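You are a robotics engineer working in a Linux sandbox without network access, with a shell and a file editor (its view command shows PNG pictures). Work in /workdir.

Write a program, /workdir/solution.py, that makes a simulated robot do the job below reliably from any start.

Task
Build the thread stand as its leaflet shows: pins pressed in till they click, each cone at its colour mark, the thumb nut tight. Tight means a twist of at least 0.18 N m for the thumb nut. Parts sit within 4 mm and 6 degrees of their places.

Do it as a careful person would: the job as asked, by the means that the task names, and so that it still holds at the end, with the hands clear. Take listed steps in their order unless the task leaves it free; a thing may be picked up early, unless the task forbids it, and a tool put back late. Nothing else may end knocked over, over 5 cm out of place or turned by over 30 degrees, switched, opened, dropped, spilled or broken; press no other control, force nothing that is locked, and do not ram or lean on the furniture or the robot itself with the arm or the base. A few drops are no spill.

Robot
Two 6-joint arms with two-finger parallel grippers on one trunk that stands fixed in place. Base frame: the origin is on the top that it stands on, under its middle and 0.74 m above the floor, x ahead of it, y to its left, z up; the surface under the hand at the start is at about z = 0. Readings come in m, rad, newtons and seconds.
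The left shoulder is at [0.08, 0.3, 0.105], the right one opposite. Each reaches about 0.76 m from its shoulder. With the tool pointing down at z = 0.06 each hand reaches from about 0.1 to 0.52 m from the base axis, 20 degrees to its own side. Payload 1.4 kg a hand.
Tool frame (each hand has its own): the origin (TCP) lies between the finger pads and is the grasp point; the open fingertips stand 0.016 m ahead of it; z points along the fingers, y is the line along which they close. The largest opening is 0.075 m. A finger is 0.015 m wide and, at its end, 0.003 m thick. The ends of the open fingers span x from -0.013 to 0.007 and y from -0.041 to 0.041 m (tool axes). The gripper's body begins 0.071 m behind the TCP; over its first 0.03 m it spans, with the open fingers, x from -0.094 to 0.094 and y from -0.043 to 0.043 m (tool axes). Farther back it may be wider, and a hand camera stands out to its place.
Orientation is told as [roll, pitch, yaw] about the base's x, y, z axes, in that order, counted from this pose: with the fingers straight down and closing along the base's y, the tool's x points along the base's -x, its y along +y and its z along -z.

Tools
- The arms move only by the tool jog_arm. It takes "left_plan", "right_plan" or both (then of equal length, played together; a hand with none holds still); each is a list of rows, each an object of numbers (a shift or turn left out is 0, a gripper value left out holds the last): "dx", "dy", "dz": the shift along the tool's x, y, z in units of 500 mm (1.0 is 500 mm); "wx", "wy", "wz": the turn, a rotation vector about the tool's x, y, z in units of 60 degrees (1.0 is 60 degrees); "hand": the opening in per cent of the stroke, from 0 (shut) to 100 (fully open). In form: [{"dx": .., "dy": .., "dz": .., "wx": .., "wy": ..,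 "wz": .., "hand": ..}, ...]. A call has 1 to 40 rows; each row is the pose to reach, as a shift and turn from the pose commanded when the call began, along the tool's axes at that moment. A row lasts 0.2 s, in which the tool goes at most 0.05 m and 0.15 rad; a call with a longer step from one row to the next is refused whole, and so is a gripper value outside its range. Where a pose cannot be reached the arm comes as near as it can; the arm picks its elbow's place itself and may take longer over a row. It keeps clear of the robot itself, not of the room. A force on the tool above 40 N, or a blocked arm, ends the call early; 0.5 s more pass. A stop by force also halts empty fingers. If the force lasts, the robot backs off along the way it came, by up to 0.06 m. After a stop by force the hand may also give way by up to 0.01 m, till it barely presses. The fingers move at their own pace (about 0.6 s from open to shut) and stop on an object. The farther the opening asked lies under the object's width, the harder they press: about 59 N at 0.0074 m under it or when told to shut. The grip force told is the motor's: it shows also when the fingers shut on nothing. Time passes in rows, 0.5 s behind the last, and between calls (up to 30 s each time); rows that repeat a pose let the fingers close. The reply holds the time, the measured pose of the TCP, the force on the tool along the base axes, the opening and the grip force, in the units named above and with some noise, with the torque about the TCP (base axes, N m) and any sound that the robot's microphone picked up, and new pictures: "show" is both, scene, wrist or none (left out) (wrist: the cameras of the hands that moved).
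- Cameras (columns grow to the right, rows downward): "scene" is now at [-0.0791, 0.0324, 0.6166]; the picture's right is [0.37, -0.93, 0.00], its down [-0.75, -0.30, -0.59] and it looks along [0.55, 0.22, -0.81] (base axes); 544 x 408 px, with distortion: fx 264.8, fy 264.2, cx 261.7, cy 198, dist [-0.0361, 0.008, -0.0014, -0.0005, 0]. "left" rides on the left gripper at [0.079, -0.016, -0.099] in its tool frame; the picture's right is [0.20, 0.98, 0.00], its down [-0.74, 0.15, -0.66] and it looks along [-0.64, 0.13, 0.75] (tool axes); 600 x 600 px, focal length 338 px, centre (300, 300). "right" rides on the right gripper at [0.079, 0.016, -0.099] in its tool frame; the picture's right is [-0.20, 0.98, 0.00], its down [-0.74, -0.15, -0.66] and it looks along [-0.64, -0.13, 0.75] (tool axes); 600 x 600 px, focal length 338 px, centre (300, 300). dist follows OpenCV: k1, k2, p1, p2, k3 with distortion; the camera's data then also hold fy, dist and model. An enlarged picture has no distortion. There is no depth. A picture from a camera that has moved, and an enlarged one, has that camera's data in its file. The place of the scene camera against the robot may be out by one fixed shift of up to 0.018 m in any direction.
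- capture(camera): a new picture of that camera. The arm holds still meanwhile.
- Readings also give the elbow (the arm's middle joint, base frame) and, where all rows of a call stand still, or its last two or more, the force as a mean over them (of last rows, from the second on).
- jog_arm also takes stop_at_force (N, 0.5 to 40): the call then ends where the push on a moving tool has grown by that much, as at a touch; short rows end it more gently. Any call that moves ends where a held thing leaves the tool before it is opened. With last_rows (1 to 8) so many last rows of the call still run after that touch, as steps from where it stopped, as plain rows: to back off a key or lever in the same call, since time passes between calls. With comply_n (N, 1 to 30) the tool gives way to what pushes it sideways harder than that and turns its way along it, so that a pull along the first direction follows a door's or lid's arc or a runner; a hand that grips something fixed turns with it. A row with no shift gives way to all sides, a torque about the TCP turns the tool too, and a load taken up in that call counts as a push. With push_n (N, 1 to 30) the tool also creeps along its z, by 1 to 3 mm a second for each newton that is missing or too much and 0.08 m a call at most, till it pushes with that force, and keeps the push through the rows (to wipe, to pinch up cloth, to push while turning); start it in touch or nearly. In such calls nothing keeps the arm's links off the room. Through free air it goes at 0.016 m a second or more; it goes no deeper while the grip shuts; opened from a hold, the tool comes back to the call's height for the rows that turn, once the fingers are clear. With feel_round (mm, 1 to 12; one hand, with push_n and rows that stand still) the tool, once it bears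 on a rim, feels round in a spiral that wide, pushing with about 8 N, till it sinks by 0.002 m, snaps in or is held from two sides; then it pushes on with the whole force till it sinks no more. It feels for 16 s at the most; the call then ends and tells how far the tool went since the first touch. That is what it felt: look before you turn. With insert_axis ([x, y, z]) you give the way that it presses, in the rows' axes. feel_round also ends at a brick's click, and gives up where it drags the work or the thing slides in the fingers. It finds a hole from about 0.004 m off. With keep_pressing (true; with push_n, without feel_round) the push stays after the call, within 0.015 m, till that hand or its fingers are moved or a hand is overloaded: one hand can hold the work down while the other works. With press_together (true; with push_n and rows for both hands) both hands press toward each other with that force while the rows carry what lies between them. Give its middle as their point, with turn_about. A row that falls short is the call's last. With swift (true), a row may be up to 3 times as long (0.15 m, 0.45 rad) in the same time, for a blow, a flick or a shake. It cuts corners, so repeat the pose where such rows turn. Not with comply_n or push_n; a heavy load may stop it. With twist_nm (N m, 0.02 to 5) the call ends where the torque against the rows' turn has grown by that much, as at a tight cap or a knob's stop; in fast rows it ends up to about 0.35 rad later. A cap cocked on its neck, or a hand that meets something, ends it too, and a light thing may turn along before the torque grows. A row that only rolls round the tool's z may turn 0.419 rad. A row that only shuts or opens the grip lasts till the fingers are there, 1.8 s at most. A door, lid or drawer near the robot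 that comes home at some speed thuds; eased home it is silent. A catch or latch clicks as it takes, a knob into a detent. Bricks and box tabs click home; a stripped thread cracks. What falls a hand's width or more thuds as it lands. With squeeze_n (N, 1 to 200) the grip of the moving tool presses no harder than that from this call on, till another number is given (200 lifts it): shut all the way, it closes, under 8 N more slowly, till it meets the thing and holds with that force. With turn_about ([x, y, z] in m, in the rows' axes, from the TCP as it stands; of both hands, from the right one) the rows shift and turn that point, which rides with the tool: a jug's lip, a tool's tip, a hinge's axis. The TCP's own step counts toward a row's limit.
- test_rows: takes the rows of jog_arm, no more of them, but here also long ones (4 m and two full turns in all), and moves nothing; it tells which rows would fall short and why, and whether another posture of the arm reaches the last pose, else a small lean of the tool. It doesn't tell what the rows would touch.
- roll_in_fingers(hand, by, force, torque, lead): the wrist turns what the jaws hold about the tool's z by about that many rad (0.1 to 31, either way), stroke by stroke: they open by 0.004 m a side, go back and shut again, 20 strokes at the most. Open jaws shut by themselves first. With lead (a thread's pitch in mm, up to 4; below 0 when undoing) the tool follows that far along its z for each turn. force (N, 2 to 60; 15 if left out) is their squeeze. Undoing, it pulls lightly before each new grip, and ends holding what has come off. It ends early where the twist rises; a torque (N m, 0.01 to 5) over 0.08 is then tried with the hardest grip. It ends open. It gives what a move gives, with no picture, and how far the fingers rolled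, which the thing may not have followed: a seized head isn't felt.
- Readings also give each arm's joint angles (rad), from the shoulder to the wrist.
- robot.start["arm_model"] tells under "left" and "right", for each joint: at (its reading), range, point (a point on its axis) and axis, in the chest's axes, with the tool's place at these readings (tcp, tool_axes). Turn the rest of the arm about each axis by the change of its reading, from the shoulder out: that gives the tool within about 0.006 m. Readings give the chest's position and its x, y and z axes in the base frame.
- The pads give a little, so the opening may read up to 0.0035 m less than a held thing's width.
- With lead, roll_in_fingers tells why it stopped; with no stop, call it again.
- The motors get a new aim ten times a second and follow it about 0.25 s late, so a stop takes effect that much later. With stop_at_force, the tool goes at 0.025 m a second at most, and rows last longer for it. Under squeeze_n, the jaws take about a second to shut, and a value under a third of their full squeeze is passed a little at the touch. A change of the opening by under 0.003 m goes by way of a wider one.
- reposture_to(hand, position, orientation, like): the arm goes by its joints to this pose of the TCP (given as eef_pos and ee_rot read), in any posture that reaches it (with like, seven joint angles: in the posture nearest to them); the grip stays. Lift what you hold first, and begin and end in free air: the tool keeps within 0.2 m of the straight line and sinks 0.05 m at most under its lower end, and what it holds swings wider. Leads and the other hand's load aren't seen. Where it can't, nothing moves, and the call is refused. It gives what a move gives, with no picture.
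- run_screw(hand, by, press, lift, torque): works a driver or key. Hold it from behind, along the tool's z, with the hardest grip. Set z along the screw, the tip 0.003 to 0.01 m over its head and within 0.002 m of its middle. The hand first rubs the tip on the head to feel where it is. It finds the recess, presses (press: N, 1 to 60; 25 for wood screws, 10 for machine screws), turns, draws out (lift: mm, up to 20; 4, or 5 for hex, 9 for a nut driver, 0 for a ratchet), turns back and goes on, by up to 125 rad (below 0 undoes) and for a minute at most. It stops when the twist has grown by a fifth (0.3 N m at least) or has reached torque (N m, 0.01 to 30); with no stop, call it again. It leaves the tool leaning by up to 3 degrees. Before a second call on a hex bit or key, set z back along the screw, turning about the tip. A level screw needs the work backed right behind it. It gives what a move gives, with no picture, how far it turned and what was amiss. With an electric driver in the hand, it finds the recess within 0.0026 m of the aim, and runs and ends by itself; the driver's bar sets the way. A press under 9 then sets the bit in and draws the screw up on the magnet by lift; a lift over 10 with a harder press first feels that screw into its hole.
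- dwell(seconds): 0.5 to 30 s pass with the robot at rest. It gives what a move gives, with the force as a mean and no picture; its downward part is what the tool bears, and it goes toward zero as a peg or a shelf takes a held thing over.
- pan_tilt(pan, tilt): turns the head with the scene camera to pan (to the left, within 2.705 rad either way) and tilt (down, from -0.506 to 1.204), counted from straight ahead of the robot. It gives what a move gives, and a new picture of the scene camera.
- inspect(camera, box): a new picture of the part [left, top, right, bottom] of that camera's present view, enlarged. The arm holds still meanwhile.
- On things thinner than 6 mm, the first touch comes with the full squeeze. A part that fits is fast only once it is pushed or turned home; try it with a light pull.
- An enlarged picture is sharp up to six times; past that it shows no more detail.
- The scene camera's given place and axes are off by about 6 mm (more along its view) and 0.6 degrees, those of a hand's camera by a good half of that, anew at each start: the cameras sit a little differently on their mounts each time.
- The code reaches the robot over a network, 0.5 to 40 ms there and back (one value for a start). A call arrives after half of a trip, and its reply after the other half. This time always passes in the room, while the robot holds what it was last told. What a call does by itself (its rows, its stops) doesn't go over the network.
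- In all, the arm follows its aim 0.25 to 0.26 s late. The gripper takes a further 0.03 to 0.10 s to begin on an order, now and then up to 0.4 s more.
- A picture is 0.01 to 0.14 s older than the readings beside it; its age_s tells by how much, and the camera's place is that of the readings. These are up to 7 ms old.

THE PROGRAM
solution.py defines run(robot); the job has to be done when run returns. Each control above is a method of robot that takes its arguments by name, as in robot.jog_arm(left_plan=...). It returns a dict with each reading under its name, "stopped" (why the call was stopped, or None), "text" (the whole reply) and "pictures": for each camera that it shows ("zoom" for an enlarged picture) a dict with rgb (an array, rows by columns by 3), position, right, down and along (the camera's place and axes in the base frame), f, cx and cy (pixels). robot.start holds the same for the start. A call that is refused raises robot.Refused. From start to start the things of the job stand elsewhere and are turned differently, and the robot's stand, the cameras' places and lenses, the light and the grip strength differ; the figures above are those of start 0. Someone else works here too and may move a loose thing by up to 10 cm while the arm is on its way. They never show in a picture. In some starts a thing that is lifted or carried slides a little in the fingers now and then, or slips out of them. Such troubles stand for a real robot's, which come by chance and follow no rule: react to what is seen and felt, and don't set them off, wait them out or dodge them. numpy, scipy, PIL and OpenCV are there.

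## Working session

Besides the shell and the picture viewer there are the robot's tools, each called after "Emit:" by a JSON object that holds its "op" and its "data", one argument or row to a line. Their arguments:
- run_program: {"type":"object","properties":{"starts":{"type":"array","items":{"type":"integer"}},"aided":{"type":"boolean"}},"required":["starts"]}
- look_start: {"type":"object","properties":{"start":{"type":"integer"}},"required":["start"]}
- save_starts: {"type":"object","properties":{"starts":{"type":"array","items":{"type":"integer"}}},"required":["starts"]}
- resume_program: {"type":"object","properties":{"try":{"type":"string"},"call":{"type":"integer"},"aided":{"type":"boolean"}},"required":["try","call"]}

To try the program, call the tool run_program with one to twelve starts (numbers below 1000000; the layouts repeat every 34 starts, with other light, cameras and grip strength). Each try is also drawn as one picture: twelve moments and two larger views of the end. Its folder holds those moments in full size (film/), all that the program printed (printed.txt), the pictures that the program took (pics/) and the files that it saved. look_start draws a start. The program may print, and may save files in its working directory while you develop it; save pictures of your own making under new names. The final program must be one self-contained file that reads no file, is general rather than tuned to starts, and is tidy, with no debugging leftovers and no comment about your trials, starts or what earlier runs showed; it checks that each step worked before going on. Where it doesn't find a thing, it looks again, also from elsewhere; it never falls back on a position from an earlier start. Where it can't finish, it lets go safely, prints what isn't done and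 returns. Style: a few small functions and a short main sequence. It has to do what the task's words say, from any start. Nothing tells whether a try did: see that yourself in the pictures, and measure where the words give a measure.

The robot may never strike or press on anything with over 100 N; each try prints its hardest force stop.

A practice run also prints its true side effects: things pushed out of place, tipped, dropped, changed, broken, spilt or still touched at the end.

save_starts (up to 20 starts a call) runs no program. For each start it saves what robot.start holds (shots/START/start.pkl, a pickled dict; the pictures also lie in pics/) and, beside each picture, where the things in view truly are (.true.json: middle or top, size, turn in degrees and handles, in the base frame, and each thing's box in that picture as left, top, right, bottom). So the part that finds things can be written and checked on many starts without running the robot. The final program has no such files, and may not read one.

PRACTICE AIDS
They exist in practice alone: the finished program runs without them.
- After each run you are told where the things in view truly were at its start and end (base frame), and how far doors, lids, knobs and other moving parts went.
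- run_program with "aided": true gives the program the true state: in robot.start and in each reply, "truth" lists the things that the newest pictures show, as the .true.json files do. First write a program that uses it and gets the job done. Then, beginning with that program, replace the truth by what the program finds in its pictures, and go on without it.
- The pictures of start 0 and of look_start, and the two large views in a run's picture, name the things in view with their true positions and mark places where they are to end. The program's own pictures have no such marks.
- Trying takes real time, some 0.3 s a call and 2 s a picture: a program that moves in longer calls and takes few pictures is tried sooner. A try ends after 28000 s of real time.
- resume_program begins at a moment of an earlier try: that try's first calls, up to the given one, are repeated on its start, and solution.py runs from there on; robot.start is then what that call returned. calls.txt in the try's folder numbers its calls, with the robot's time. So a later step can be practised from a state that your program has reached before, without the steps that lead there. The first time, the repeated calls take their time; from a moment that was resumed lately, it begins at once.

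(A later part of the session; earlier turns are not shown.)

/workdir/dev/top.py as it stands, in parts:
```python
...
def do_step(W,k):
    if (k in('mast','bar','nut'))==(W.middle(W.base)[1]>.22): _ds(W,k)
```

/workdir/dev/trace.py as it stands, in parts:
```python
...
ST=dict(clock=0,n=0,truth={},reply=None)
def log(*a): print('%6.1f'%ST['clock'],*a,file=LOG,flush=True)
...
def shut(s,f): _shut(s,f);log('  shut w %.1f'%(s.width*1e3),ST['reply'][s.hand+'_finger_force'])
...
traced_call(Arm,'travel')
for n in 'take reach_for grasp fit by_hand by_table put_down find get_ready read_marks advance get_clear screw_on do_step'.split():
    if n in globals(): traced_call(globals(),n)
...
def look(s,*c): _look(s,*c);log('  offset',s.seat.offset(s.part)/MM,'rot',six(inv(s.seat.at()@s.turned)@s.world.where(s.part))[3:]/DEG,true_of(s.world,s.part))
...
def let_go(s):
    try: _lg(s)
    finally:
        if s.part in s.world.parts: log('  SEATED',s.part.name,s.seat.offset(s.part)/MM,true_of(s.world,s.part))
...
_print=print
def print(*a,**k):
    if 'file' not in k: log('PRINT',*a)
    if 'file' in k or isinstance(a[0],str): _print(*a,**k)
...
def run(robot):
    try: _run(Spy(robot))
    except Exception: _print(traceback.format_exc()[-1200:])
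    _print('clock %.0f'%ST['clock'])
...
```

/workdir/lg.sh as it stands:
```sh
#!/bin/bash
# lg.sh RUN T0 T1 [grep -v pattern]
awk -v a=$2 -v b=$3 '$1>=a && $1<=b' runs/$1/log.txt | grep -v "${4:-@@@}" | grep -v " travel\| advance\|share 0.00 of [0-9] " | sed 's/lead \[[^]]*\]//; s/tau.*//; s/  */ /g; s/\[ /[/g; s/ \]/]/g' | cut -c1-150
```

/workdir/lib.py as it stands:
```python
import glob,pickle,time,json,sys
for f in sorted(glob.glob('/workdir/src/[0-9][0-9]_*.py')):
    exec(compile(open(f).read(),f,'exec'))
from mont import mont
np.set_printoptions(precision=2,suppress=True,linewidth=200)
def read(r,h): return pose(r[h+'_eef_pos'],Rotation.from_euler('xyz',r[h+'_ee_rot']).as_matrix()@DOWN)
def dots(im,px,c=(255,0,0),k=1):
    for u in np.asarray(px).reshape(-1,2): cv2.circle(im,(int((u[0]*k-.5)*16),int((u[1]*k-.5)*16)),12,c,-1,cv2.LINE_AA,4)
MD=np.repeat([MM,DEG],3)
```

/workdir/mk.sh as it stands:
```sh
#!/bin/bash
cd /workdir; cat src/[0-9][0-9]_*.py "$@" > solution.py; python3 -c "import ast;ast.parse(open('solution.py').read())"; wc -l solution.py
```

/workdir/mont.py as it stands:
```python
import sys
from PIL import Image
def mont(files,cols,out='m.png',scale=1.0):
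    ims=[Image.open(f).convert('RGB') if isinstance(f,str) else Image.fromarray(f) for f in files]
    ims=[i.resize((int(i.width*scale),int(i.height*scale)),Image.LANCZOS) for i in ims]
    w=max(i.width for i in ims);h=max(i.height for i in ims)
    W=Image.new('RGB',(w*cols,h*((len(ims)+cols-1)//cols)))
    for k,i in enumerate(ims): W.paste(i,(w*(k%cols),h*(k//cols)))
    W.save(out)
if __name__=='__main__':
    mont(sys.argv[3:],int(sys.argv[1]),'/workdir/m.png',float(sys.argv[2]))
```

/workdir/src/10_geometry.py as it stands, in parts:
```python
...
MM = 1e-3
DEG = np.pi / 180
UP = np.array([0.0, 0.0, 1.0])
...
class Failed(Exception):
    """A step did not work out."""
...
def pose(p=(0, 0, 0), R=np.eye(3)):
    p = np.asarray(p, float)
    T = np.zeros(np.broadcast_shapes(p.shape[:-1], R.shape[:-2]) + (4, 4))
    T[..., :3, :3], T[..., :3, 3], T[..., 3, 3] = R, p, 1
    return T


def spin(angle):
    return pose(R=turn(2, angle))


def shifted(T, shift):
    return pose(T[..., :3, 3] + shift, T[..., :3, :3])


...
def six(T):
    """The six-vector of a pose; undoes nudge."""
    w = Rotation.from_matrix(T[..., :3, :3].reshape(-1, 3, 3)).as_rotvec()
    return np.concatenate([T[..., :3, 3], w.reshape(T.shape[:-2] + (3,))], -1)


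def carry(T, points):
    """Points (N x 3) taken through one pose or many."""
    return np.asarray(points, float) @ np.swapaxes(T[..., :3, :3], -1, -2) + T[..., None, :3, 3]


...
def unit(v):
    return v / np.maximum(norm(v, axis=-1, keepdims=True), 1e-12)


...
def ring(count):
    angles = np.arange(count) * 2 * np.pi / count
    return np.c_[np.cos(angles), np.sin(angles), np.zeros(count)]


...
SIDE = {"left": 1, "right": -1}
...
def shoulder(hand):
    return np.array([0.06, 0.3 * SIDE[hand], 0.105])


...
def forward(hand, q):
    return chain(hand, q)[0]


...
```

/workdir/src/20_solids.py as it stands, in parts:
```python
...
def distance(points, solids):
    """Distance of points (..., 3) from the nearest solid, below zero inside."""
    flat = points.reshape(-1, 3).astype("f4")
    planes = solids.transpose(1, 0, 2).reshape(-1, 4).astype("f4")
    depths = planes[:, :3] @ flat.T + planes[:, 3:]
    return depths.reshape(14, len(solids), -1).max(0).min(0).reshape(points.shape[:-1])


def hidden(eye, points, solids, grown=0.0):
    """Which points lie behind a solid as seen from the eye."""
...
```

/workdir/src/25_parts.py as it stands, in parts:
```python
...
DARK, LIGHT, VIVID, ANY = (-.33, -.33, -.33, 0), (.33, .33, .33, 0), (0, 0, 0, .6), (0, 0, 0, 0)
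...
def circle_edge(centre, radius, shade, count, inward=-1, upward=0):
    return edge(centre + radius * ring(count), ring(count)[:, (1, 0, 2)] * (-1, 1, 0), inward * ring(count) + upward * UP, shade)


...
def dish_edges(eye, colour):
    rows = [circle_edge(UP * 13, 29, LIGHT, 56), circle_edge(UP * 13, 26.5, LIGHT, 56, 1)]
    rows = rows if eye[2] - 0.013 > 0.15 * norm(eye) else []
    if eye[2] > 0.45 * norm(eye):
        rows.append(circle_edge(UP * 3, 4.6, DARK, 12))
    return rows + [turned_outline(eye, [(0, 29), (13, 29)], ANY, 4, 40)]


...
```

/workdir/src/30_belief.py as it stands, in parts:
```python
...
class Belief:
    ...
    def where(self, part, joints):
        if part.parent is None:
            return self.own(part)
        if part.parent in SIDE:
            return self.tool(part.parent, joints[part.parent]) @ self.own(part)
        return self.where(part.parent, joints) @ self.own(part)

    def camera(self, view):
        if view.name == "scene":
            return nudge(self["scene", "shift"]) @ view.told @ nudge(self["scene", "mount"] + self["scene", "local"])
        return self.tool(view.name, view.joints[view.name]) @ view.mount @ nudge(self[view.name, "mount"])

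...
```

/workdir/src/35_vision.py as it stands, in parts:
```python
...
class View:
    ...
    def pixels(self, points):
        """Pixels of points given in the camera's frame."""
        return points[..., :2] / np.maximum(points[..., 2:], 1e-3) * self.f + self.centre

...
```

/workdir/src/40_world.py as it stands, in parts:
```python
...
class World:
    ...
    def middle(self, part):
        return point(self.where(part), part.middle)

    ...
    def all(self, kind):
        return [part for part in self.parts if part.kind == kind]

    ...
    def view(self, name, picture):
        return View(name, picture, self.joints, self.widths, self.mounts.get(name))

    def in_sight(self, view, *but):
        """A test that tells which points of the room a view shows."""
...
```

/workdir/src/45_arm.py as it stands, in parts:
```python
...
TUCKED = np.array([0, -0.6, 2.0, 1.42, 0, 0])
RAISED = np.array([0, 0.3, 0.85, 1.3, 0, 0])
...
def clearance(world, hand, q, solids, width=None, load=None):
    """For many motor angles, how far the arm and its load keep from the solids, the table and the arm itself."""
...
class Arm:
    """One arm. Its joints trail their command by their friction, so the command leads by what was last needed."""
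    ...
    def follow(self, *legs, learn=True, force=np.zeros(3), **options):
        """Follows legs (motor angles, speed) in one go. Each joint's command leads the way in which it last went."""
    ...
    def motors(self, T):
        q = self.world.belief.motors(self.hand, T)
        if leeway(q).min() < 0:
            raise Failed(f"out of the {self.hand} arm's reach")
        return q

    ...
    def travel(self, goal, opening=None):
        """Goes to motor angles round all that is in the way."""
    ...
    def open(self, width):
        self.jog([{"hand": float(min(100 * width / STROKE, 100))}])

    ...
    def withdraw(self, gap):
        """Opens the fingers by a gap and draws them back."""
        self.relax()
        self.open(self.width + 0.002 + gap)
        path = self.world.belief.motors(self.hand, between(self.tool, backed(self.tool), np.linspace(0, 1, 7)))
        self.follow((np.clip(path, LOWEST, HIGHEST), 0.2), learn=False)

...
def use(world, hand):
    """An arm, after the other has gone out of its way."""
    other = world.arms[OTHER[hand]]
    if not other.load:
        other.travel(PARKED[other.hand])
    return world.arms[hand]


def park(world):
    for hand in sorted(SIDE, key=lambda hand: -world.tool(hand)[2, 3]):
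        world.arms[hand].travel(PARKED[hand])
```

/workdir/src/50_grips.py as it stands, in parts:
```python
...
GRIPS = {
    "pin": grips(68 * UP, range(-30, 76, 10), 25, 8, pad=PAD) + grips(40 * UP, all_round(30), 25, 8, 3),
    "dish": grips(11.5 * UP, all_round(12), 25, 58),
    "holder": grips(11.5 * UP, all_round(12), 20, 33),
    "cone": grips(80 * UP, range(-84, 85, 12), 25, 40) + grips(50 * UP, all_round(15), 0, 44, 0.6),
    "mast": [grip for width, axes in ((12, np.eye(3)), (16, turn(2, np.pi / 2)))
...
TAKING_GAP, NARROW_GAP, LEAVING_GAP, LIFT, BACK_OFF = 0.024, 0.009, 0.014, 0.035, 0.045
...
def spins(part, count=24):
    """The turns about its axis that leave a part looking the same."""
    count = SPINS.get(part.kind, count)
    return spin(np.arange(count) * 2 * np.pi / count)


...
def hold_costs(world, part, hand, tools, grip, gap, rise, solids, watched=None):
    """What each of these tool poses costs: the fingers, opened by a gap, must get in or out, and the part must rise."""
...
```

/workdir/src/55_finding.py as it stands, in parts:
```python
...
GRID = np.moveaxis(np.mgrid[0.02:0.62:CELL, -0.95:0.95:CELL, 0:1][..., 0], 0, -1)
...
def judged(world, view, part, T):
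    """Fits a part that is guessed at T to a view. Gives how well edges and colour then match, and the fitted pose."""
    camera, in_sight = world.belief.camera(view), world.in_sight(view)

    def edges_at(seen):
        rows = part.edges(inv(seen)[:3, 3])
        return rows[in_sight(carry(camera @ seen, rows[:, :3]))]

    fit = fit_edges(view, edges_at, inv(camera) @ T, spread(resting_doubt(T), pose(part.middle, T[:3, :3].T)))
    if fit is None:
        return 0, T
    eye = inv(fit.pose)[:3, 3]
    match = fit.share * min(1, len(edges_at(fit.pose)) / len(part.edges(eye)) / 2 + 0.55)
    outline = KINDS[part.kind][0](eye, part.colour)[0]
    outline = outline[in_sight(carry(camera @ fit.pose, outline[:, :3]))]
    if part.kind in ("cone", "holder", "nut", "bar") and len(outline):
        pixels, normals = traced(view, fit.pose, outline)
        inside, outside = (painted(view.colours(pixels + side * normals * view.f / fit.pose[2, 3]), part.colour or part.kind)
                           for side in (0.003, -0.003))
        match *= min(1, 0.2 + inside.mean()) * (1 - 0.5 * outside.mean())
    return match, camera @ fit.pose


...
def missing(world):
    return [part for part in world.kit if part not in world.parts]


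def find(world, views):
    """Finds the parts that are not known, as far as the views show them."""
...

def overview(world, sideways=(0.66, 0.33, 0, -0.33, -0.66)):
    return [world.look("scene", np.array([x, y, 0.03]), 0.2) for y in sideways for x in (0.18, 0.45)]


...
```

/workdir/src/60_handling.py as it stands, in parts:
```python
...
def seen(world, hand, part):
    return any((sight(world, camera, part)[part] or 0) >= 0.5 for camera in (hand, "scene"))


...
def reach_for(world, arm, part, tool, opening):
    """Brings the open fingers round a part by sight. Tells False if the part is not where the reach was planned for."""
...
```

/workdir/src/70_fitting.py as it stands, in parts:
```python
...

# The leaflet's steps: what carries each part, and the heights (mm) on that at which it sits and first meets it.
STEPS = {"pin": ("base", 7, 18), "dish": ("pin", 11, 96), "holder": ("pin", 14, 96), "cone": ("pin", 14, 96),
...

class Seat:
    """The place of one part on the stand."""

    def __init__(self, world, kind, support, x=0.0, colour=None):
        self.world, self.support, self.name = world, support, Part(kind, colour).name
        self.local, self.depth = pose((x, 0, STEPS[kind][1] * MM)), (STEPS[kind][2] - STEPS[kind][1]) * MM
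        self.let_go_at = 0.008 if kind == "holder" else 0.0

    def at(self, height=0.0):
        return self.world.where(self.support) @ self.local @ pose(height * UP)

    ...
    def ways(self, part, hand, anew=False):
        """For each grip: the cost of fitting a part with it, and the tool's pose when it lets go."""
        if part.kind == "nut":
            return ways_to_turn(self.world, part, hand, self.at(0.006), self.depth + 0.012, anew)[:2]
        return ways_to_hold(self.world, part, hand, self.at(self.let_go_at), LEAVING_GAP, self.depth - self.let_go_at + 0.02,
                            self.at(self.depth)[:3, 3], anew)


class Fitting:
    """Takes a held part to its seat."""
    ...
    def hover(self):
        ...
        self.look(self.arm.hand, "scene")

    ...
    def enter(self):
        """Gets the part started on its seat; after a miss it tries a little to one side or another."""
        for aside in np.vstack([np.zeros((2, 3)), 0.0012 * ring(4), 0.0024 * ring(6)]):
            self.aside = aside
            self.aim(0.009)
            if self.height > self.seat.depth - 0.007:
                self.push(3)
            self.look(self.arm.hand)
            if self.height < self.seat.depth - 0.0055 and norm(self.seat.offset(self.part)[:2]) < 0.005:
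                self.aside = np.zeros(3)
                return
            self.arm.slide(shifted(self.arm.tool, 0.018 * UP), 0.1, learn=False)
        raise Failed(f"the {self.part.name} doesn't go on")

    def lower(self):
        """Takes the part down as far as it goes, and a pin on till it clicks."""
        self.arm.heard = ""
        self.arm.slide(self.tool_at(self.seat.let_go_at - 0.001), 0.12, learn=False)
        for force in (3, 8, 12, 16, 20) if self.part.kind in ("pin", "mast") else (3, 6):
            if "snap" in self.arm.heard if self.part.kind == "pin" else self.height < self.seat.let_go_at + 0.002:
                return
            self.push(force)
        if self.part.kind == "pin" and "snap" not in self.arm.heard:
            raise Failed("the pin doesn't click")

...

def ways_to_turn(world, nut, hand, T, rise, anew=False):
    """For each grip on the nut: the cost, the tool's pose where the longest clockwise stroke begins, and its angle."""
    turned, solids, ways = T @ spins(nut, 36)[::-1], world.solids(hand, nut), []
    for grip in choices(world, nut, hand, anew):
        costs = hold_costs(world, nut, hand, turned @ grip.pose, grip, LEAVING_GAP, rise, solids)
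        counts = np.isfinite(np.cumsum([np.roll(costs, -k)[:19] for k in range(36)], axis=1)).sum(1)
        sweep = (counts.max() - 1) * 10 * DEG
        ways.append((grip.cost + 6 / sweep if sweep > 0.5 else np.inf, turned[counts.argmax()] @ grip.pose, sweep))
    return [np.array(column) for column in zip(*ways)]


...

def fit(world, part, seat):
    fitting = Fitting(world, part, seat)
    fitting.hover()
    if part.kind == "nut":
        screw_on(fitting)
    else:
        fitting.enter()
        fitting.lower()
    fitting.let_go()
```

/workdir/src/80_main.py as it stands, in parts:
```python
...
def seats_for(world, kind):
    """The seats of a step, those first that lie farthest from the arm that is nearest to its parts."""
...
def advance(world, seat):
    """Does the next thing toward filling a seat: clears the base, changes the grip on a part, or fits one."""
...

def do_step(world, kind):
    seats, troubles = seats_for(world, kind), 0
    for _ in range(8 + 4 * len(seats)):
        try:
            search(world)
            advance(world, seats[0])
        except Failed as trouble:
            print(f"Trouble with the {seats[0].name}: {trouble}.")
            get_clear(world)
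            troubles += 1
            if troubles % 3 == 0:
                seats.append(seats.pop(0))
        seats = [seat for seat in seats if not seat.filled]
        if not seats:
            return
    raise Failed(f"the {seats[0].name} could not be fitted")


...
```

```bash
cd /workdir && ls runs/015_start19/pics | grep png | sed -n 40,75p | tr '\n' ' '; P=runs/015_start19/pics; python3 mont.py 4 0.55 runs/015_start19/ov/024.jpg runs/015_start5/ov/022.jpg $P/000_scene.png $P/011_zoom.png $P/046_zoom.png $P/047_zoom.png $P/048_zoom.png $P/050_zoom.png
```

```text
044_zoom.png 046_zoom.png 047_zoom.png 048_zoom.png 049_zoom.png 050_left.png 051_zoom.png 053_zoom.png 054_zoom.png 058_scene.png 059_zoom.png 060_scene.png 061_zoom.png 062_scene.png 063_zoom.png 064_zoom.png 065_right.png 066_zoom.png 067_zoom.png 068_zoom.png 069_zoom.png 070_zoom.png 072_zoom.png 076_left.png 077_zoom.png 078_zoom.png 079_zoom.png 080_zoom.png 081_zoom.png 085_right.png 086_zoom.png 088_zoom.png 089_zoom.png 093_left.png 094_zoom.png 095_zoom.png Traceback (most recent call last):
  File "/workdir/mont.py", line 11, in <module>
    mont(sys.argv[3:],int(sys.argv[1]),'/workdir/m.png',float(sys.argv[2]))
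    ~~~~^^^^^^^^^^^^^^^^^^^^^^^^^^^^^^^^^^^^^^^^^^^^^^^^^^^^^^^^^^^^^^^^^^^
  File "/workdir/mont.py", line 4, in mont
    ims=[Image.open(f).convert('RGB') if isinstance(f,str) else Image.fromarray(f) for f in files]
         ~~~~~~~~~~^^^
    fp = builtins.open(filename, "rb")
FileNotFoundError: [Errno 2] No such file or directory: 'runs/015_start19/pics/050_zoom.png'
```

View /workdir/m.png

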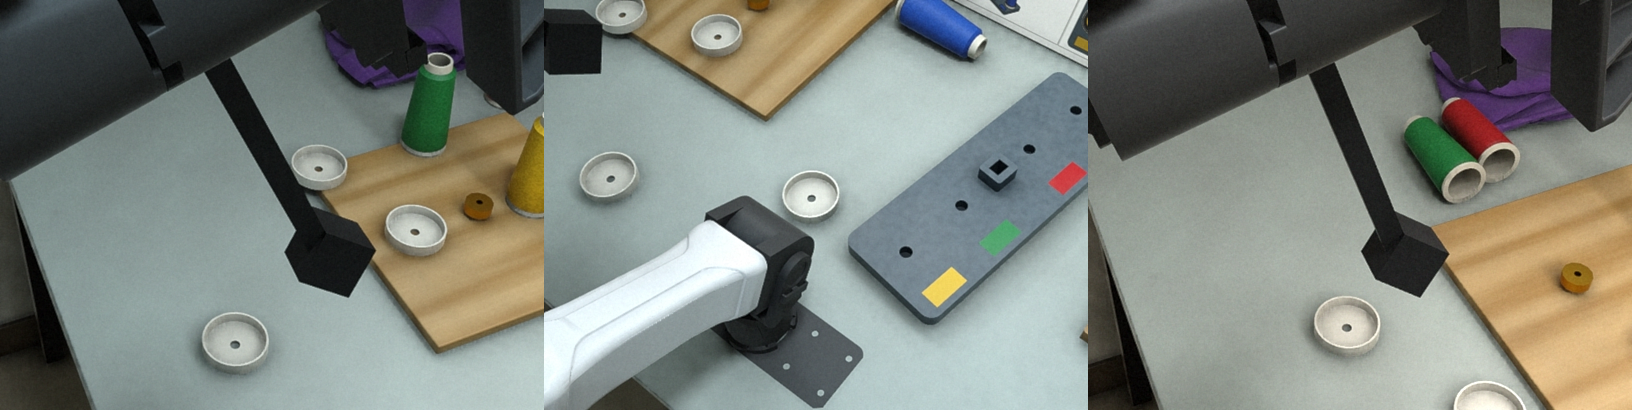

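```bash
cd /workdir && P=runs/015_start19/pics; python3 mont.py 4 0.55 runs/015_start19/ov/024.jpg runs/015_start5/ov/022.jpg $P/011_zoom.png $P/046_zoom.png $P/051_zoom.png $P/076_left.png $P/093_left.png $P/077_zoom.png
```

```text
(no output)
```

View /workdir/m.png

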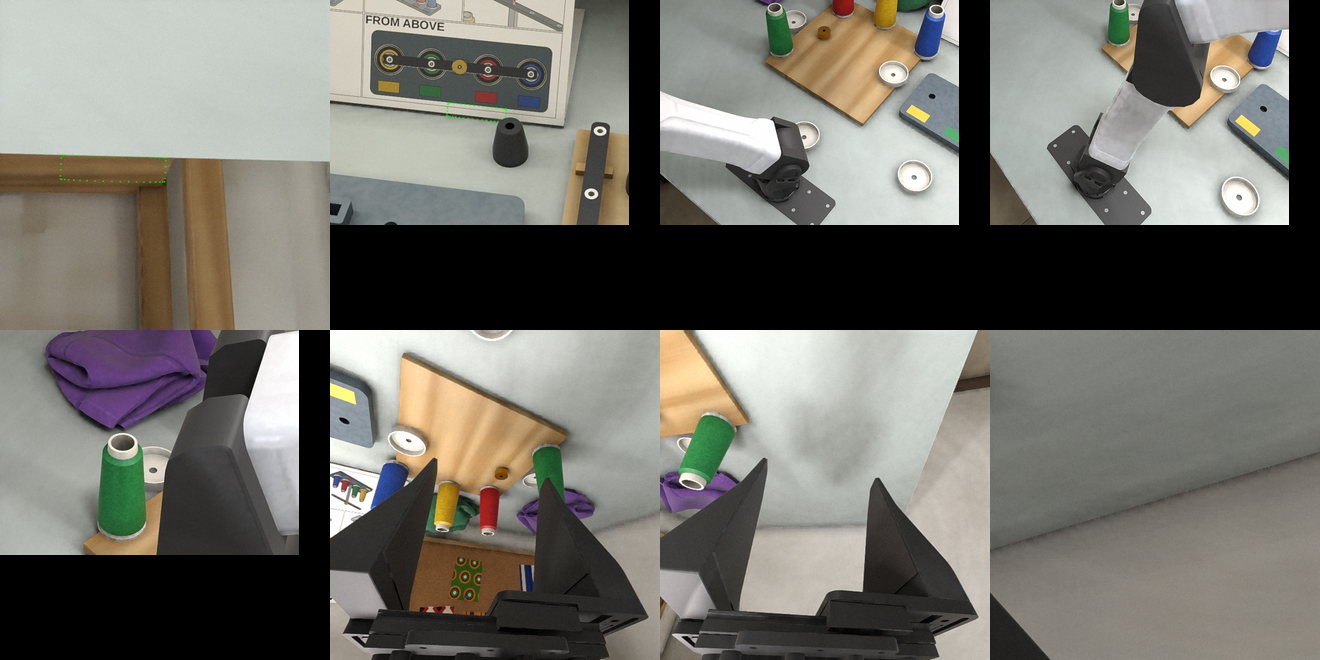

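```bash
cd /workdir && cat > ed.py <<'E'
import glob
def rep(n,a,b):
    p=glob.glob(f'/workdir/src/{n}_*.py')[0] if isinstance(n,int) else n;s=open(p).read()
    assert s.count(a)==1,(s.count(a),a);open(p,'w').write(s.replace(a,b))
def cut(n,a,z,b):
    "replace from a up to (not including) z; z=None: to the end"
    p=glob.glob(f'/workdir/src/{n}_*.py')[0] if isinstance(n,int) else n;s=open(p).read()
    assert s.count(a)==1,(s.count(a),a);i=s.index(a);j=len(s) if z is None else s.index(z,i+1);open(p,'w').write(s[:i]+b+s[j:])
E
python3 - <<'E'
from ed import *
rep(25,'''    if eye[2] > 0.45 * norm(eye):
        rows.append(circle_edge(UP * 3, 4.6, DARK, 12))''','''    if abs(eye[2]) > 0.45 * norm(eye):
        rows.append(circle_edge(UP * 3, 4.6, DARK, 12) if rows else circle_edge(UP * 0, 4.6, DARK, 24))''')
rep(55,'''    eye = inv(fit.pose)[:3, 3]
    match = fit.share''','''    eye = inv(fit.pose)[:3, 3]
    if part.kind == "dish" and abs(unit(eye)[2]) < 0.45:
        return 0, T
    match = fit.share''')
cut(55,'def overview(',None,'''def lookouts(world):
    """Postures in which a hand's camera looks down at the table."""
    for hand, side in SIDE.items():
        q = np.array([posture + [swing * side, 0, 0, 0, 0, roll] for posture in (TUCKED, RAISED)
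                      for swing in np.arange(-1.2, 1.7, 0.4) for roll in (-1.8, -0.9, 0, 0.9, 1.8)])
        yield from ((hand, each) for each in q[clearance(world, hand, q, world.solids(hand)) > 0.03])


def shown(world, name, camera, spots):
    """Which spots a camera shows from above, and clear of its own hand."""
    eye, picture = camera[:3, 3], world.view(name, world.pictures[name])
    shares = picture.pixels(carry(inv(camera), spots)) / picture.size
    good = ((shares > 0.08) & (shares < [0.92, 0.45])).all(1) & (unit(eye - spots)[:, 2] > 0.55)
    good[good] = ~hidden(eye, spots[good], world.solids(), 0.004)
    return good


def search(world):
    """Looks for the missing parts with the arms parked, then with the hands' cameras at what has been seen least."""
    if not missing(world):
        return
    park(world)
    views = [world.look("scene", np.array([x, y, 0.03]), 0.2) for y in (0.66, 0.33, 0, -0.33, -0.66) for x in (0.18, 0.45)]
    find(world, views)
    spots = GRID[::5, ::5].reshape(-1, 3) + 0.025 * UP
    spots = spots[(norm(abs(spots) - shoulder("left"), axis=1) < 0.62) & (distance(spots, world.solids()) > 0.005)]
    around = (spots[:, None] + 0.02 * ring(4)).reshape(-1, 3)
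    unseen = np.where(np.any([world.in_sight(view)(around).reshape(-1, 4).all(1) for view in views], axis=0), 0.03, 1)
    posts = [(hand, q, shown(world, hand, world.belief.tool(hand, q) @ world.mounts[hand], spots))
             for hand, q in lookouts(world) if missing(world) and not world.arms[hand].load]
    for _ in range(10):
        if missing(world) and posts:
            hand, q, good = posts.pop(np.argmax([unseen @ good for _, _, good in posts]))
            with suppress(Failed):
                use(world, hand).travel(q)
                find(world, [world.look(hand)])
                unseen[good] *= 0.03


''')
cut(70,"# The leaflet's steps","class Seat",'''# The leaflet's steps: what carries each part, and the heights (mm) on that at which the part first meets it,
# is surely on its way, is let go, and comes to rest.
STEPS = {"pin": ("base", 18, 15.5, 7, 7), "dish": ("pin", 96, 90.5, 12, 12), "holder": ("pin", 96, 90.5, 23, 15),
         "cone": ("pin", 96, 90.5, 15, 15), "mast": ("base", 35, 29.5, 7, 7), "bar": ("mast", 225, 219.5, 205, 205),
         "nut": ("mast", 225, 222, 218, 218)}
HOVER, PITCH, NUT_TRAVEL, TIGHT = 0.028, 0.001, 0.005, 0.25


''')
cut(70,"        self.local, self.depth = ","    def at(",'''        heights = np.array(STEPS[kind][1:]) * MM
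        self.local = pose((x, 0, heights[-1]))
        self.depth, self.started_at, self.let_go_at = heights[:-1] - heights[-1]

''')
rep(70,'''        if part.kind == "nut":
            return ways_to_turn(self.world, part, hand, self.at(0.006), self.depth + 0.012, anew)[:2]
''','')
rep(70,"if self.height > self.seat.depth - 0.007:","if self.height > self.seat.started_at - 0.0015:")
rep(70,"if self.height < self.seat.depth - 0.0055 and","if self.height < self.seat.started_at and")
rep(70,'''for force in (3, 8, 12, 16, 20) if self.part.kind in ("pin", "mast") else (3, 6):''','''for force in {"pin": (7, 12, 16, 20), "mast": (4, 8, 12)}.get(self.part.kind, (2, 4)):''')
cut(70,"def ways_to_turn(",None,'''def fit(world, part, seat):
    fitting = Fitting(world, part, seat)
    fitting.hover()
    fitting.enter()
    fitting.lower()
    fitting.let_go()


# ---------------------------------------------------------------- tightening the nut

def ways_to_turn(world, nut, hand):
    """For each grip on the nut: the angle of the longest clockwise stroke, and the tool's pose where it begins."""
    turned, solids = world.where(nut) @ pose(-0.003 * UP) @ spins(nut, 36)[::-1], world.solids(hand, nut)
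    for grip in GRIPS["nut"]:
        costs = hold_costs(world, nut, hand, turned @ grip.pose, grip, TAKING_GAP, 0.01, solids)
        counts = np.isfinite(np.cumsum([np.roll(costs, -k)[:19] for k in range(36)], axis=1)).sum(1)
        yield (counts.max() - 1) * 10 * DEG, shifted(turned[counts.argmax()] @ grip.pose, 0.005 * UP), hand


def swing(arm, mast, held, first, last, speed, **options):
    """Takes the tool, whose pose in the mast's frame is held, round the mast. Tells whether it was stopped."""
    tools = arm.world.where(mast) @ spin(np.linspace(first, last, 12)) @ held
    try:
        arm.follow((arm.world.belief.motors(arm.hand, tools), speed), learn=False, **options)
    except Stopped:
        return True
    return False


def tighten(world, nut):
    """Runs the nut down stroke by stroke with a light grip, till a slow stroke with a firm one finds it tight."""
    sweep, tool, hand = max((way for hand in SIDE for way in ways_to_turn(world, nut, hand)), key=lambda way: way[0])
    if sweep < 20 * DEG:
        raise Failed("no hand can turn the nut")
    arm, mast, width = use(world, hand), nut.parent, GRIPS["nut"][0].width
    grip, stops = inv(world.where(nut)) @ tool, 0
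    reach_for(world, arm, nut, tool, width + TAKING_GAP)
    for stroke in range(int(10 * 2 * np.pi / sweep)):
        held = nut.anchor @ grip
        arm.shut(25 if stops else 12)
        if abs(arm.width - width) > 0.005:
            raise Failed("the fingers missed the nut")
        stopped = swing(arm, mast, held, 0, -sweep, 0.15 if stops else 0.7, force=-2 * UP * (stroke < 4), twist_nm=TIGHT)
        angle = six(arm.tool @ inv(world.where(mast) @ held))[5]
        stops = stopped * (stops + 1)
        print(stroke, angle / DEG, stops, (inv(world.where(mast)) @ arm.tool @ inv(grip))[:3, 3] / MM, nut.anchor[2, 3])
        if stops > 1 and angle > -20 * DEG:
            return arm.withdraw(LEAVING_GAP)
        nut.anchor[2, 3] = max(nut.anchor[2, 3] + PITCH * angle / (2 * np.pi), 0.213)
        arm.open(width + 0.02)
        swing(arm, mast, nut.anchor @ grip, angle, 0, 0.9)
    raise Failed("the nut doesn't get tight")


''')
rep(80,'''    seats, troubles = seats_for(world, kind), 0
    for _ in range(8 + 4 * len(seats)):
        try:
            search(world)
            advance(world, seats[0])
''','''    seats, troubles = seats_for(world, kind), 0
    for _ in range(8 + 4 * len(seats)):
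        try:
            if troubles:
                search(world)
            advance(world, seats[0])
            troubles = 0
''')
rep(80,'''            do_step(world, kind)
    except''','''            do_step(world, kind)
        for nut in world.all("nut"):
            if nut.fitted:
                tighten(world, nut)
    except''')
rep('dev/trace.py','screw_on','tighten search')
E
grep -n "RAISED" src/*.py | cut -c1-100; python3 -c "
from lib import *
for q in (TUCKED,RAISED,[0,.1,1.3,1.45,0,0],[0,-.3,1.6,1.45,0,0]):
    T=forward('left',np.array(q,float));print(T[:3,3],T[:3,2])"
```

```text
src/45_arm.py:7:RAISED = np.array([0, 0.3, 0.85, 1.3, 0, 0])
src/55_finding.py:212:        q = np.array([posture + [swing * side, 0, 0, 0, 0, roll] for posture i
[0.2  0.3  0.18] [ 0.32  0.   -0.95]
[0.48 0.3  0.3 ] [ 0.64  0.   -0.77]
[0.36 0.3  0.23] [ 0.29  0.   -0.96]
[0.27 0.3  0.24] [ 0.38  0.   -0.92]
```

```bash
cd /workdir && cat > dev/top.py <<'E'

_ds=do_step
def do_step(W,k):
    if (k in('mast','bar','nut'))==(W.middle(W.base)[1]>.22): _ds(W,k)
_sw=swing
def swing(arm,*a,**k):
    r=_sw(arm,*a,**k);R=ST['reply']
    if k: log('  swing',[(t['name'][-4:],t['yaw'],t['tilt']) for t in ST['truth'] if t['name'][-4:] in(' bar','mast','base',' nut')],np.array(R[arm.hand+'_ft_force']),'tz',R[arm.hand+'_ft_torque'][2],'w %.1f'%(arm.width/MM),R[arm.hand+'_finger_force'])
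    return r
E
cat > dev/strip.py <<'E'

_ti=tighten
def tighten(W,n):
    global TIGHT
    _ti(W,n);log('TIGHTENED');seen(W,'left',n);sh=Arm.shut;Arm.shut=lambda s,f:sh(s,200)
    sw=globals()['swing'];globals()['swing']=lambda arm,m,h,a,b,sp,**k:sw(arm,m,h,a,b,.12 if k else sp,**k)
    for TIGHT in (.25,.4,.6,.9):
        log('TRY',TIGHT)
        _ti(W,n)
        if 'crack' in W.arms['left'].heard+W.arms['right'].heard: break
_jog=Arm.jog
def jog(s,*a,**k):
    r=_jog(s,*a,**k)
    if 'crack' in s.heard: log(r['text']);raise RuntimeError('cracked')
    return r
Arm.jog=jog
E
./mk.sh dev/trace.py dev/top.py dev/strip.py; python3 -c "import solution"
```

```text
2139 solution.py
```

Emit:
{"op": "run_program", "data": {
  "starts": [19,5],
  "aided": true
}}

```text
start 19: the program ran to its end; ended at 816 s after 420 calls; force stops 0; side effects: none; picture: runs/016_start19/film.png
truly, at the start (base frame, m): thread stand base middle [0.36, 0.055, 0.018], turned -90.0 degrees; cone dish middle [0.155, 0.325, 0.007], turned -8.0 degrees; cone holder middle [0.468, -0.013, 0.02], turned -147.0 degrees; yellow thread cone middle [0.485, 0.374, 0.067], turned 108.0 degrees; cone dish middle [0.369, 0.274, 0.019], turned -17.0 degrees; cone holder middle [0.167, -0.202, 0.02], turned 102.0 degrees; green thread cone middle [0.286, 0.498, 0.067], turned 160.0 degrees; cone dish middle [0.21, 0.124, 0.007], turned -38.0 degrees; cone holder middle [0.242, -0.061, 0.02], turned -50.0 degrees; red thread cone middle [0.458, 0.468, 0.067], turned 90.0 degrees; cone dish middle [0.368, 0.539, 0.007], turned 5.0 degrees; cone holder middle [0.487, -0.261, 0.036], turned -153.0 degrees; blue thread cone middle [0.468, 0.258, 0.067], turned -95.0 degrees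; steel mast middle [0.48, -0.355, 0.117], turned -90.0 degrees; thread guide bar middle [0.37, -0.168, 0.028], turned 0.0 degrees; spool pin middle [0.405, -0.22, 0.052], turned 90.0 degrees
truly, at the end (base frame, m): thread stand base middle [0.36, 0.055, 0.018], turned -90.0 degrees; cone dish middle [0.369, 0.185, 0.026], turned 31.0 degrees; cone holder middle [0.468, -0.013, 0.02], turned -147.0 degrees; yellow thread cone middle [0.485, 0.374, 0.067], turned 108.0 degrees; cone dish middle [0.368, 0.003, 0.026], turned -46.0 degrees; cone holder middle [0.167, -0.202, 0.02], turned 102.0 degrees; green thread cone middle [0.286, 0.498, 0.067], turned 160.0 degrees; cone dish middle [0.368, -0.074, 0.026], turned -74.0 degrees; cone holder middle [0.126, 0.022, 0.015], turned -167.0 degrees; red thread cone middle [0.458, 0.468, 0.067], turned 90.0 degrees; cone dish middle [0.368, 0.108, 0.026], turned 105.0 degrees; cone holder middle [0.487, -0.261, 0.036], turned -153.0 degrees; blue thread cone middle [0.468, 0.258, 0.067], turned -95.0 degrees; steel mast middle [0.48, -0.355, 0.117], turned -90.0 degrees; thread guide bar middle [0.37, -0.168, 0.028], turned 0.0 degrees; spool pin middle [0.368, 0.108, 0.055], turned 150.0 degrees
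Trouble with the dish: the dish is not where it was.
Trouble with the holder: the holder doesn't sit in its place.
Trouble with the holder: the holder doesn't sit in its place.
Trouble with the holder: the holder is not where it was.
Trouble with the holder: the right arm was stopped: stopped in row 8 (left hand): the held thing left the tool; the commanded pose is now the measured one.
f.play(commands, **options)
    ~~~~~~~~~^^^^^^^^^^^^^^^^^^^^^
  File "solution.py", line 1052, in play
    raise Stopped(f"the {self.hand} arm was stopped: {reply['stopped'] or 'out of reach'}")
<run_path>.Stopped: the right arm was stopped: stopped in row 8 (left hand): the held thing left the tool; the commanded pose is now the measured one

During handling of the above exception, another exception occurred:

Traceback (most recent call last):
  File "solution.py", line 2107, in run
    try: _run(Spy(robot))
         ~~~~^^^^^^^^^^^^
  File "solution.py", line 2001, in run
    do_step(world, kind)
    ~~~~~~~^^^^^^^^^^^^^
  File "solution.py", line 2118, in do_step
    if (k in('mast','bar','nut'))==(W.middle(W.base)[1]>.22): _ds(W,k)
                                                              ~~~^^^^^
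  File "solution.py", line 2042, in g
    try: return f(*a,**k)
                ~^^^^^^^^
  File "solution.py", line 1976, in do_step
    get_clear(world)
    ~~~~~~~~~^^^^^^^
  File "solution.py", line 2113, in get_clear
    if ST['troubles']>ST.get('most',4): raise RuntimeError('enough')
                                        ^^^^^^^^^^^^^^^^^^^^^^^^^^^^
RuntimeError: enough

clock 816

start 5: the program ran to its end; ended at 364 s after 212 calls; force stops 0; side effects: none; picture: runs/016_start5/film.png
truly, at the start (base frame, m): thread stand base middle [0.36, 0.255, 0.018], turned -90.0 degrees; cone dish middle [0.258, 0.685, 0.019], turned -104.0 degrees; cone holder middle [0.486, 0.117, 0.02], turned -82.0 degrees; yellow thread cone middle [0.451, 0.522, 0.067], turned -18.0 degrees; cone dish middle [0.086, 0.483, 0.007], turned -114.0 degrees; cone holder middle [0.196, -0.195, 0.02], turned 7.0 degrees; green thread cone middle [0.351, 0.648, 0.067], turned -104.0 degrees; cone dish middle [0.357, 0.463, 0.019], turned -2.0 degrees; cone holder middle [0.222, 0.154, 0.02], turned 113.0 degrees; red thread cone middle [0.463, 0.682, 0.067], turned 63.0 degrees; cone dish middle [0.176, 0.387, 0.007], turned -132.0 degrees; cone holder middle [0.449, -0.015, 0.036], turned -43.0 degrees; blue thread cone middle [0.473, 0.429, 0.055], turned -21.0 degrees; steel mast middle [0.48, -0.155, 0.117], turned -90.0 degrees; thread guide bar middle [0.37, 0.032, 0.028], turned 0.0 degrees; spool pin middle [0.405, -0.02, 0.052], turned 90.0 degrees
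truly, at the end (base frame, m): thread stand base middle [0.36, 0.255, 0.018], turned -90.0 degrees; cone dish middle [0.258, 0.685, 0.019], turned -104.0 degrees; cone holder middle [0.486, 0.117, 0.02], turned -82.0 degrees; yellow thread cone middle [0.451, 0.522, 0.067], turned -18.0 degrees; cone dish middle [0.086, 0.483, 0.007], turned -114.0 degrees; green thread cone middle [0.351, 0.648, 0.067], turned -104.0 degrees; cone dish middle [0.357, 0.463, 0.019], turned -2.0 degrees; cone holder middle [0.222, 0.154, 0.02], turned 113.0 degrees; red thread cone middle [0.463, 0.682, 0.067], turned 63.0 degrees; cone dish middle [0.176, 0.387, 0.007], turned -132.0 degrees; cone holder middle [0.449, -0.015, 0.036], turned -43.0 degrees; blue thread cone middle [0.473, 0.429, 0.055], turned -21.0 degrees; steel mast middle [0.368, 0.255, 0.12], turned -90.0 degrees; thread guide bar middle [0.368, 0.255, 0.216], turned -94.0 degrees; spool pin middle [0.405, -0.02, 0.052], turned 90.0 degrees; spool pin middle [0.405, -0.07, 0.052], turned 90.0 degrees
Trouble with the nut: found no way to take the nut.
Trouble with the nut: the nut is not where it was.
Trouble with the nut: the nut is not where it was.
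Trouble with the nut: found no way to take the nut.
Trouble with the nut: found no way to take the nut.
 "solution.py", line 1644, in by_table
    take(world, hand, part, costs)
    ~~~~^^^^^^^^^^^^^^^^^^^^^^^^^^
  File "solution.py", line 2042, in g
    try: return f(*a,**k)
                ~^^^^^^^^
  File "solution.py", line 1585, in take
    raise Failed(f"found no way to take the {part.name}")
<run_path>.Failed: found no way to take the nut

During handling of the above exception, another exception occurred:

Traceback (most recent call last):
  File "solution.py", line 2107, in run
    try: _run(Spy(robot))
         ~~~~^^^^^^^^^^^^
  File "solution.py", line 2001, in run
    do_step(world, kind)
    ~~~~~~~^^^^^^^^^^^^^
  File "solution.py", line 2118, in do_step
    if (k in('mast','bar','nut'))==(W.middle(W.base)[1]>.22): _ds(W,k)
                                                              ~~~^^^^^
  File "solution.py", line 2042, in g
    try: return f(*a,**k)
                ~^^^^^^^^
  File "solution.py", line 1976, in do_step
    get_clear(world)
    ~~~~~~~~~^^^^^^^
  File "solution.py", line 2113, in get_clear
    if ST['troubles']>ST.get('most',4): raise RuntimeError('enough')
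                                        ^^^^^^^^^^^^^^^^^^^^^^^^^^^^
RuntimeError: enough

clock 364
```

```bash
cd /workdir; python3 - <<'E'
from ed import *
rep('dev/trace.py',"    except Exception: _print(","    except RuntimeError as e: _print(e)\n    except Exception: _print(")
E
grep "do_step\|PRINT\|SEATED\|FOUND nut" runs/016_start5/log.txt | cut -c1-150; ./lg.sh 016_start5 180 262 "approach\|base\|board" | tail -32; echo; grep "do_step\|PRINT\|SEATED\| ! " runs/016_start19/log.txt | sed 's/  */ /g' | cut -c1-130
```

```text
  67.6   FOUND nut [284.7 555.2  34.3] tilt 94 
  98.9 do_step mast
 214.1   SEATED mast [ 0.3  1.5 -3.1] TRUE [368. 255. 120.] tilt 0 yaw -91.0 est-true [ 2.2 -0.4 -3.5]
 214.1 do_step bar
 285.7   SEATED bar [ 0.   0.  -0.1] TRUE [368. 255. 216.] tilt 0 yaw -94.0 est-true [ 2.2  0.5 -1.7]
 285.7 do_step nut
 298.8 PRINT Trouble with the nut: found no way to take the nut.
 309.8 PRINT Trouble with the nut: the nut is not where it was.
 327.7   FOUND nut [282.8 555.7  32. ] tilt 95 
 334.5 PRINT Trouble with the nut: the nut is not where it was.
 348.8   FOUND nut [281.9 554.2  33.5] tilt 94 
 356.1 PRINT Trouble with the nut: found no way to take the nut.
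 363.9 PRINT Trouble with the nut: found no way to take the nut.
 207.8 lower
 210.2 slide [0.1 0. -21.3] miss [-3.2 0.3 2.5] F [-1.1 -2.3 2.5] w 15.4
 210.2 let_go
 214.1 see#52 left mast share 0.92 of 89 d [0.4 0.2 -3.5 0.7 -0. -0.8]
 214.1 SEATED mast [0.3 1.5 -3.1] TRUE [368. 255. 120.] tilt 0 yaw -91.0 est-true [2.2 -0.4 -3.5]
 214.1 do_step bar
 214.1 by_hand bar left
 214.1 take left bar
 214.1 reach_for left bar
 220.6 see#53 left rack share 0.93 of 61 d [-1.9 0.1 -1.7 0.2 0.3 -0.2]
 220.6 see#53 left bar share 0.95 of 134 d [1.2 0.3 0.1 0.2 -0.1 -0.]
 224.7 see#54 left rack share 0.93 of 51 d [2. 1.9 -0.4 0.1 -0. 0.3]
 224.7 see#54 left bar share 0.86 of 133 d [0.6 0.2 -0.1 0.1 -0. -0.]
 226.5 slide [-6.9 8. 23.5] miss [1.8 -0.1 5.8] F [0.4 1.1 -5.2] w 42.4
 226.5 see#55 left rack share 0.93 of 60 d [-0.6 -0.6 1.1 -0.1 -0.1 -0.1]
 226.5 see#55 left bar share 0.97 of 137 d [-0.3 0.1 0.2 0.1 -0. -0.]
 230.8 see#56 left rack share 0.95 of 56 d [0.7 0.7 -1. 0.1 0.1 0.1]
 230.8 see#56 left bar share 0.93 of 137 d [0.3 0. -0.1 0.1 -0. -0.]
 233.1 slide [5.6 1.2 -20.3] miss [-0.6 -0.5 -0.3] F [-0.4 -1.2 4.] w 42.4
 233.1 grasp left bar
 234.2 shut w 16.8 58.0
 236.4 slide [0. 0. 35.] miss [0.8 -0.3 1.8] F [0.6 -0.1 -5.] w 16.8
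 236.4 see#57 left bar share 0.99 of 78 d [0.5 -0.2 1.1 0.1 -0.3 -0.2]
 240.6 see#58 left bar share 0.62 of 78 d [0. 0. 0.1 -0.1 -0. 0.]
 240.6 reach_for right bar
 247.0 see#59 right bar share 0.90 of 63 d [-1.2 0.2 -2.1 -0.4 0.4 0.1]
 250.8 see#60 right bar share 0.93 of 56 d [-0.1 0.2 -0.7 -0.2 -0. 0.]
 253.1 slide [3.4 14.6 -9.1] miss [-0.6 -0.4 2.4] F [1.9 -1.6 4.2] w 32.4
 253.1 grasp right bar
 254.0 shut w 7.0 57.6
 257.8 see#61 right bar share 0.81 of 31 d [0. -0.7 -0.1 -0. 0.3 1.1]
 257.8 take right bar

 139.2 do_step pin
 186.6 ! heard snap
 190.7 SEATED pin [ 0.5 -0.3 0. ] TRUE [ 405. -220. 52.] tilt 0 yaw 90.0 est-true [-36.9 401.9 3.1]
 227.8 ! heard snap
 231.6 SEATED pin [ 0.7 -0.2 0.8] TRUE [368. 107. 55.] tilt 0 yaw 150.0 est-true [-2.4 -1.9 0.9]
 268.1 ! heard snap
 272.0 SEATED pin [ 0.1 -0.2 0.3] TRUE [368. 107. 55.] tilt 0 yaw 150.0 est-true [ -2.8 -105.1 0.3]
 312.7 ! heard snap
 316.5 SEATED pin [ 0.5 -0.6 0.5] TRUE [368. 107. 55.] tilt 0 yaw 150.0 est-true [ -3.2 -183.4 0.5]
 316.5 do_step dish
 322.1 PRINT Trouble with the dish: the dish is not where it was.
 442.1 SEATED dish [-1.4 0.6 -0.2] TRUE [368. -74. 26.] tilt 0 yaw -74.0 est-true [-4.3 -2.2 -0.3]
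 485.2 SEATED dish [-0.5 0.8 -0.1] TRUE [368. 3. 26.] tilt 0 yaw -46.0 est-true [-2. -0.1 0.1]
 532.6 SEATED dish [-0.4 -0. -0.2] TRUE [368. 108. 26.] tilt 0 yaw 105.0 est-true [-1.1 -1.7 0.1]
 570.8 SEATED dish [ 0.4 -0.2 0.3] TRUE [368. 186. 26.] tilt 0 yaw 31.0 est-true [-0.2 -1.2 0. ]
 570.8 do_step holder
 616.1 SEATED holder [-7.3 1. 6.1] TRUE [367. 186. 43.] tilt 1 yaw 63.0 est-true [-5.2 -6.5 5.1]
 616.1 PRINT Trouble with the holder: the holder doesn't sit in its place.
 683.2 SEATED holder [-5. 6. 7.] TRUE [367. 185. 43.] tilt 0 yaw 6.0 est-true [-8.8 -1.6 6.1]
 683.2 PRINT Trouble with the holder: the holder doesn't sit in its place.
 698.7 PRINT Trouble with the holder: the holder is not where it was.
 815.6 ! stopped stopped in row 8 (left hand): the held thing left the tool; the commanded pose is now the measured one
 815.6 ! heard thud
 815.6 ! stopped in row 8 (left hand) the held thing left the tool; the commanded pose is now the measured one
 816.4 PRINT Trouble with the holder: the right arm was stopped: stopped in row 8 (left hand): the held thing left the tool; the c
```

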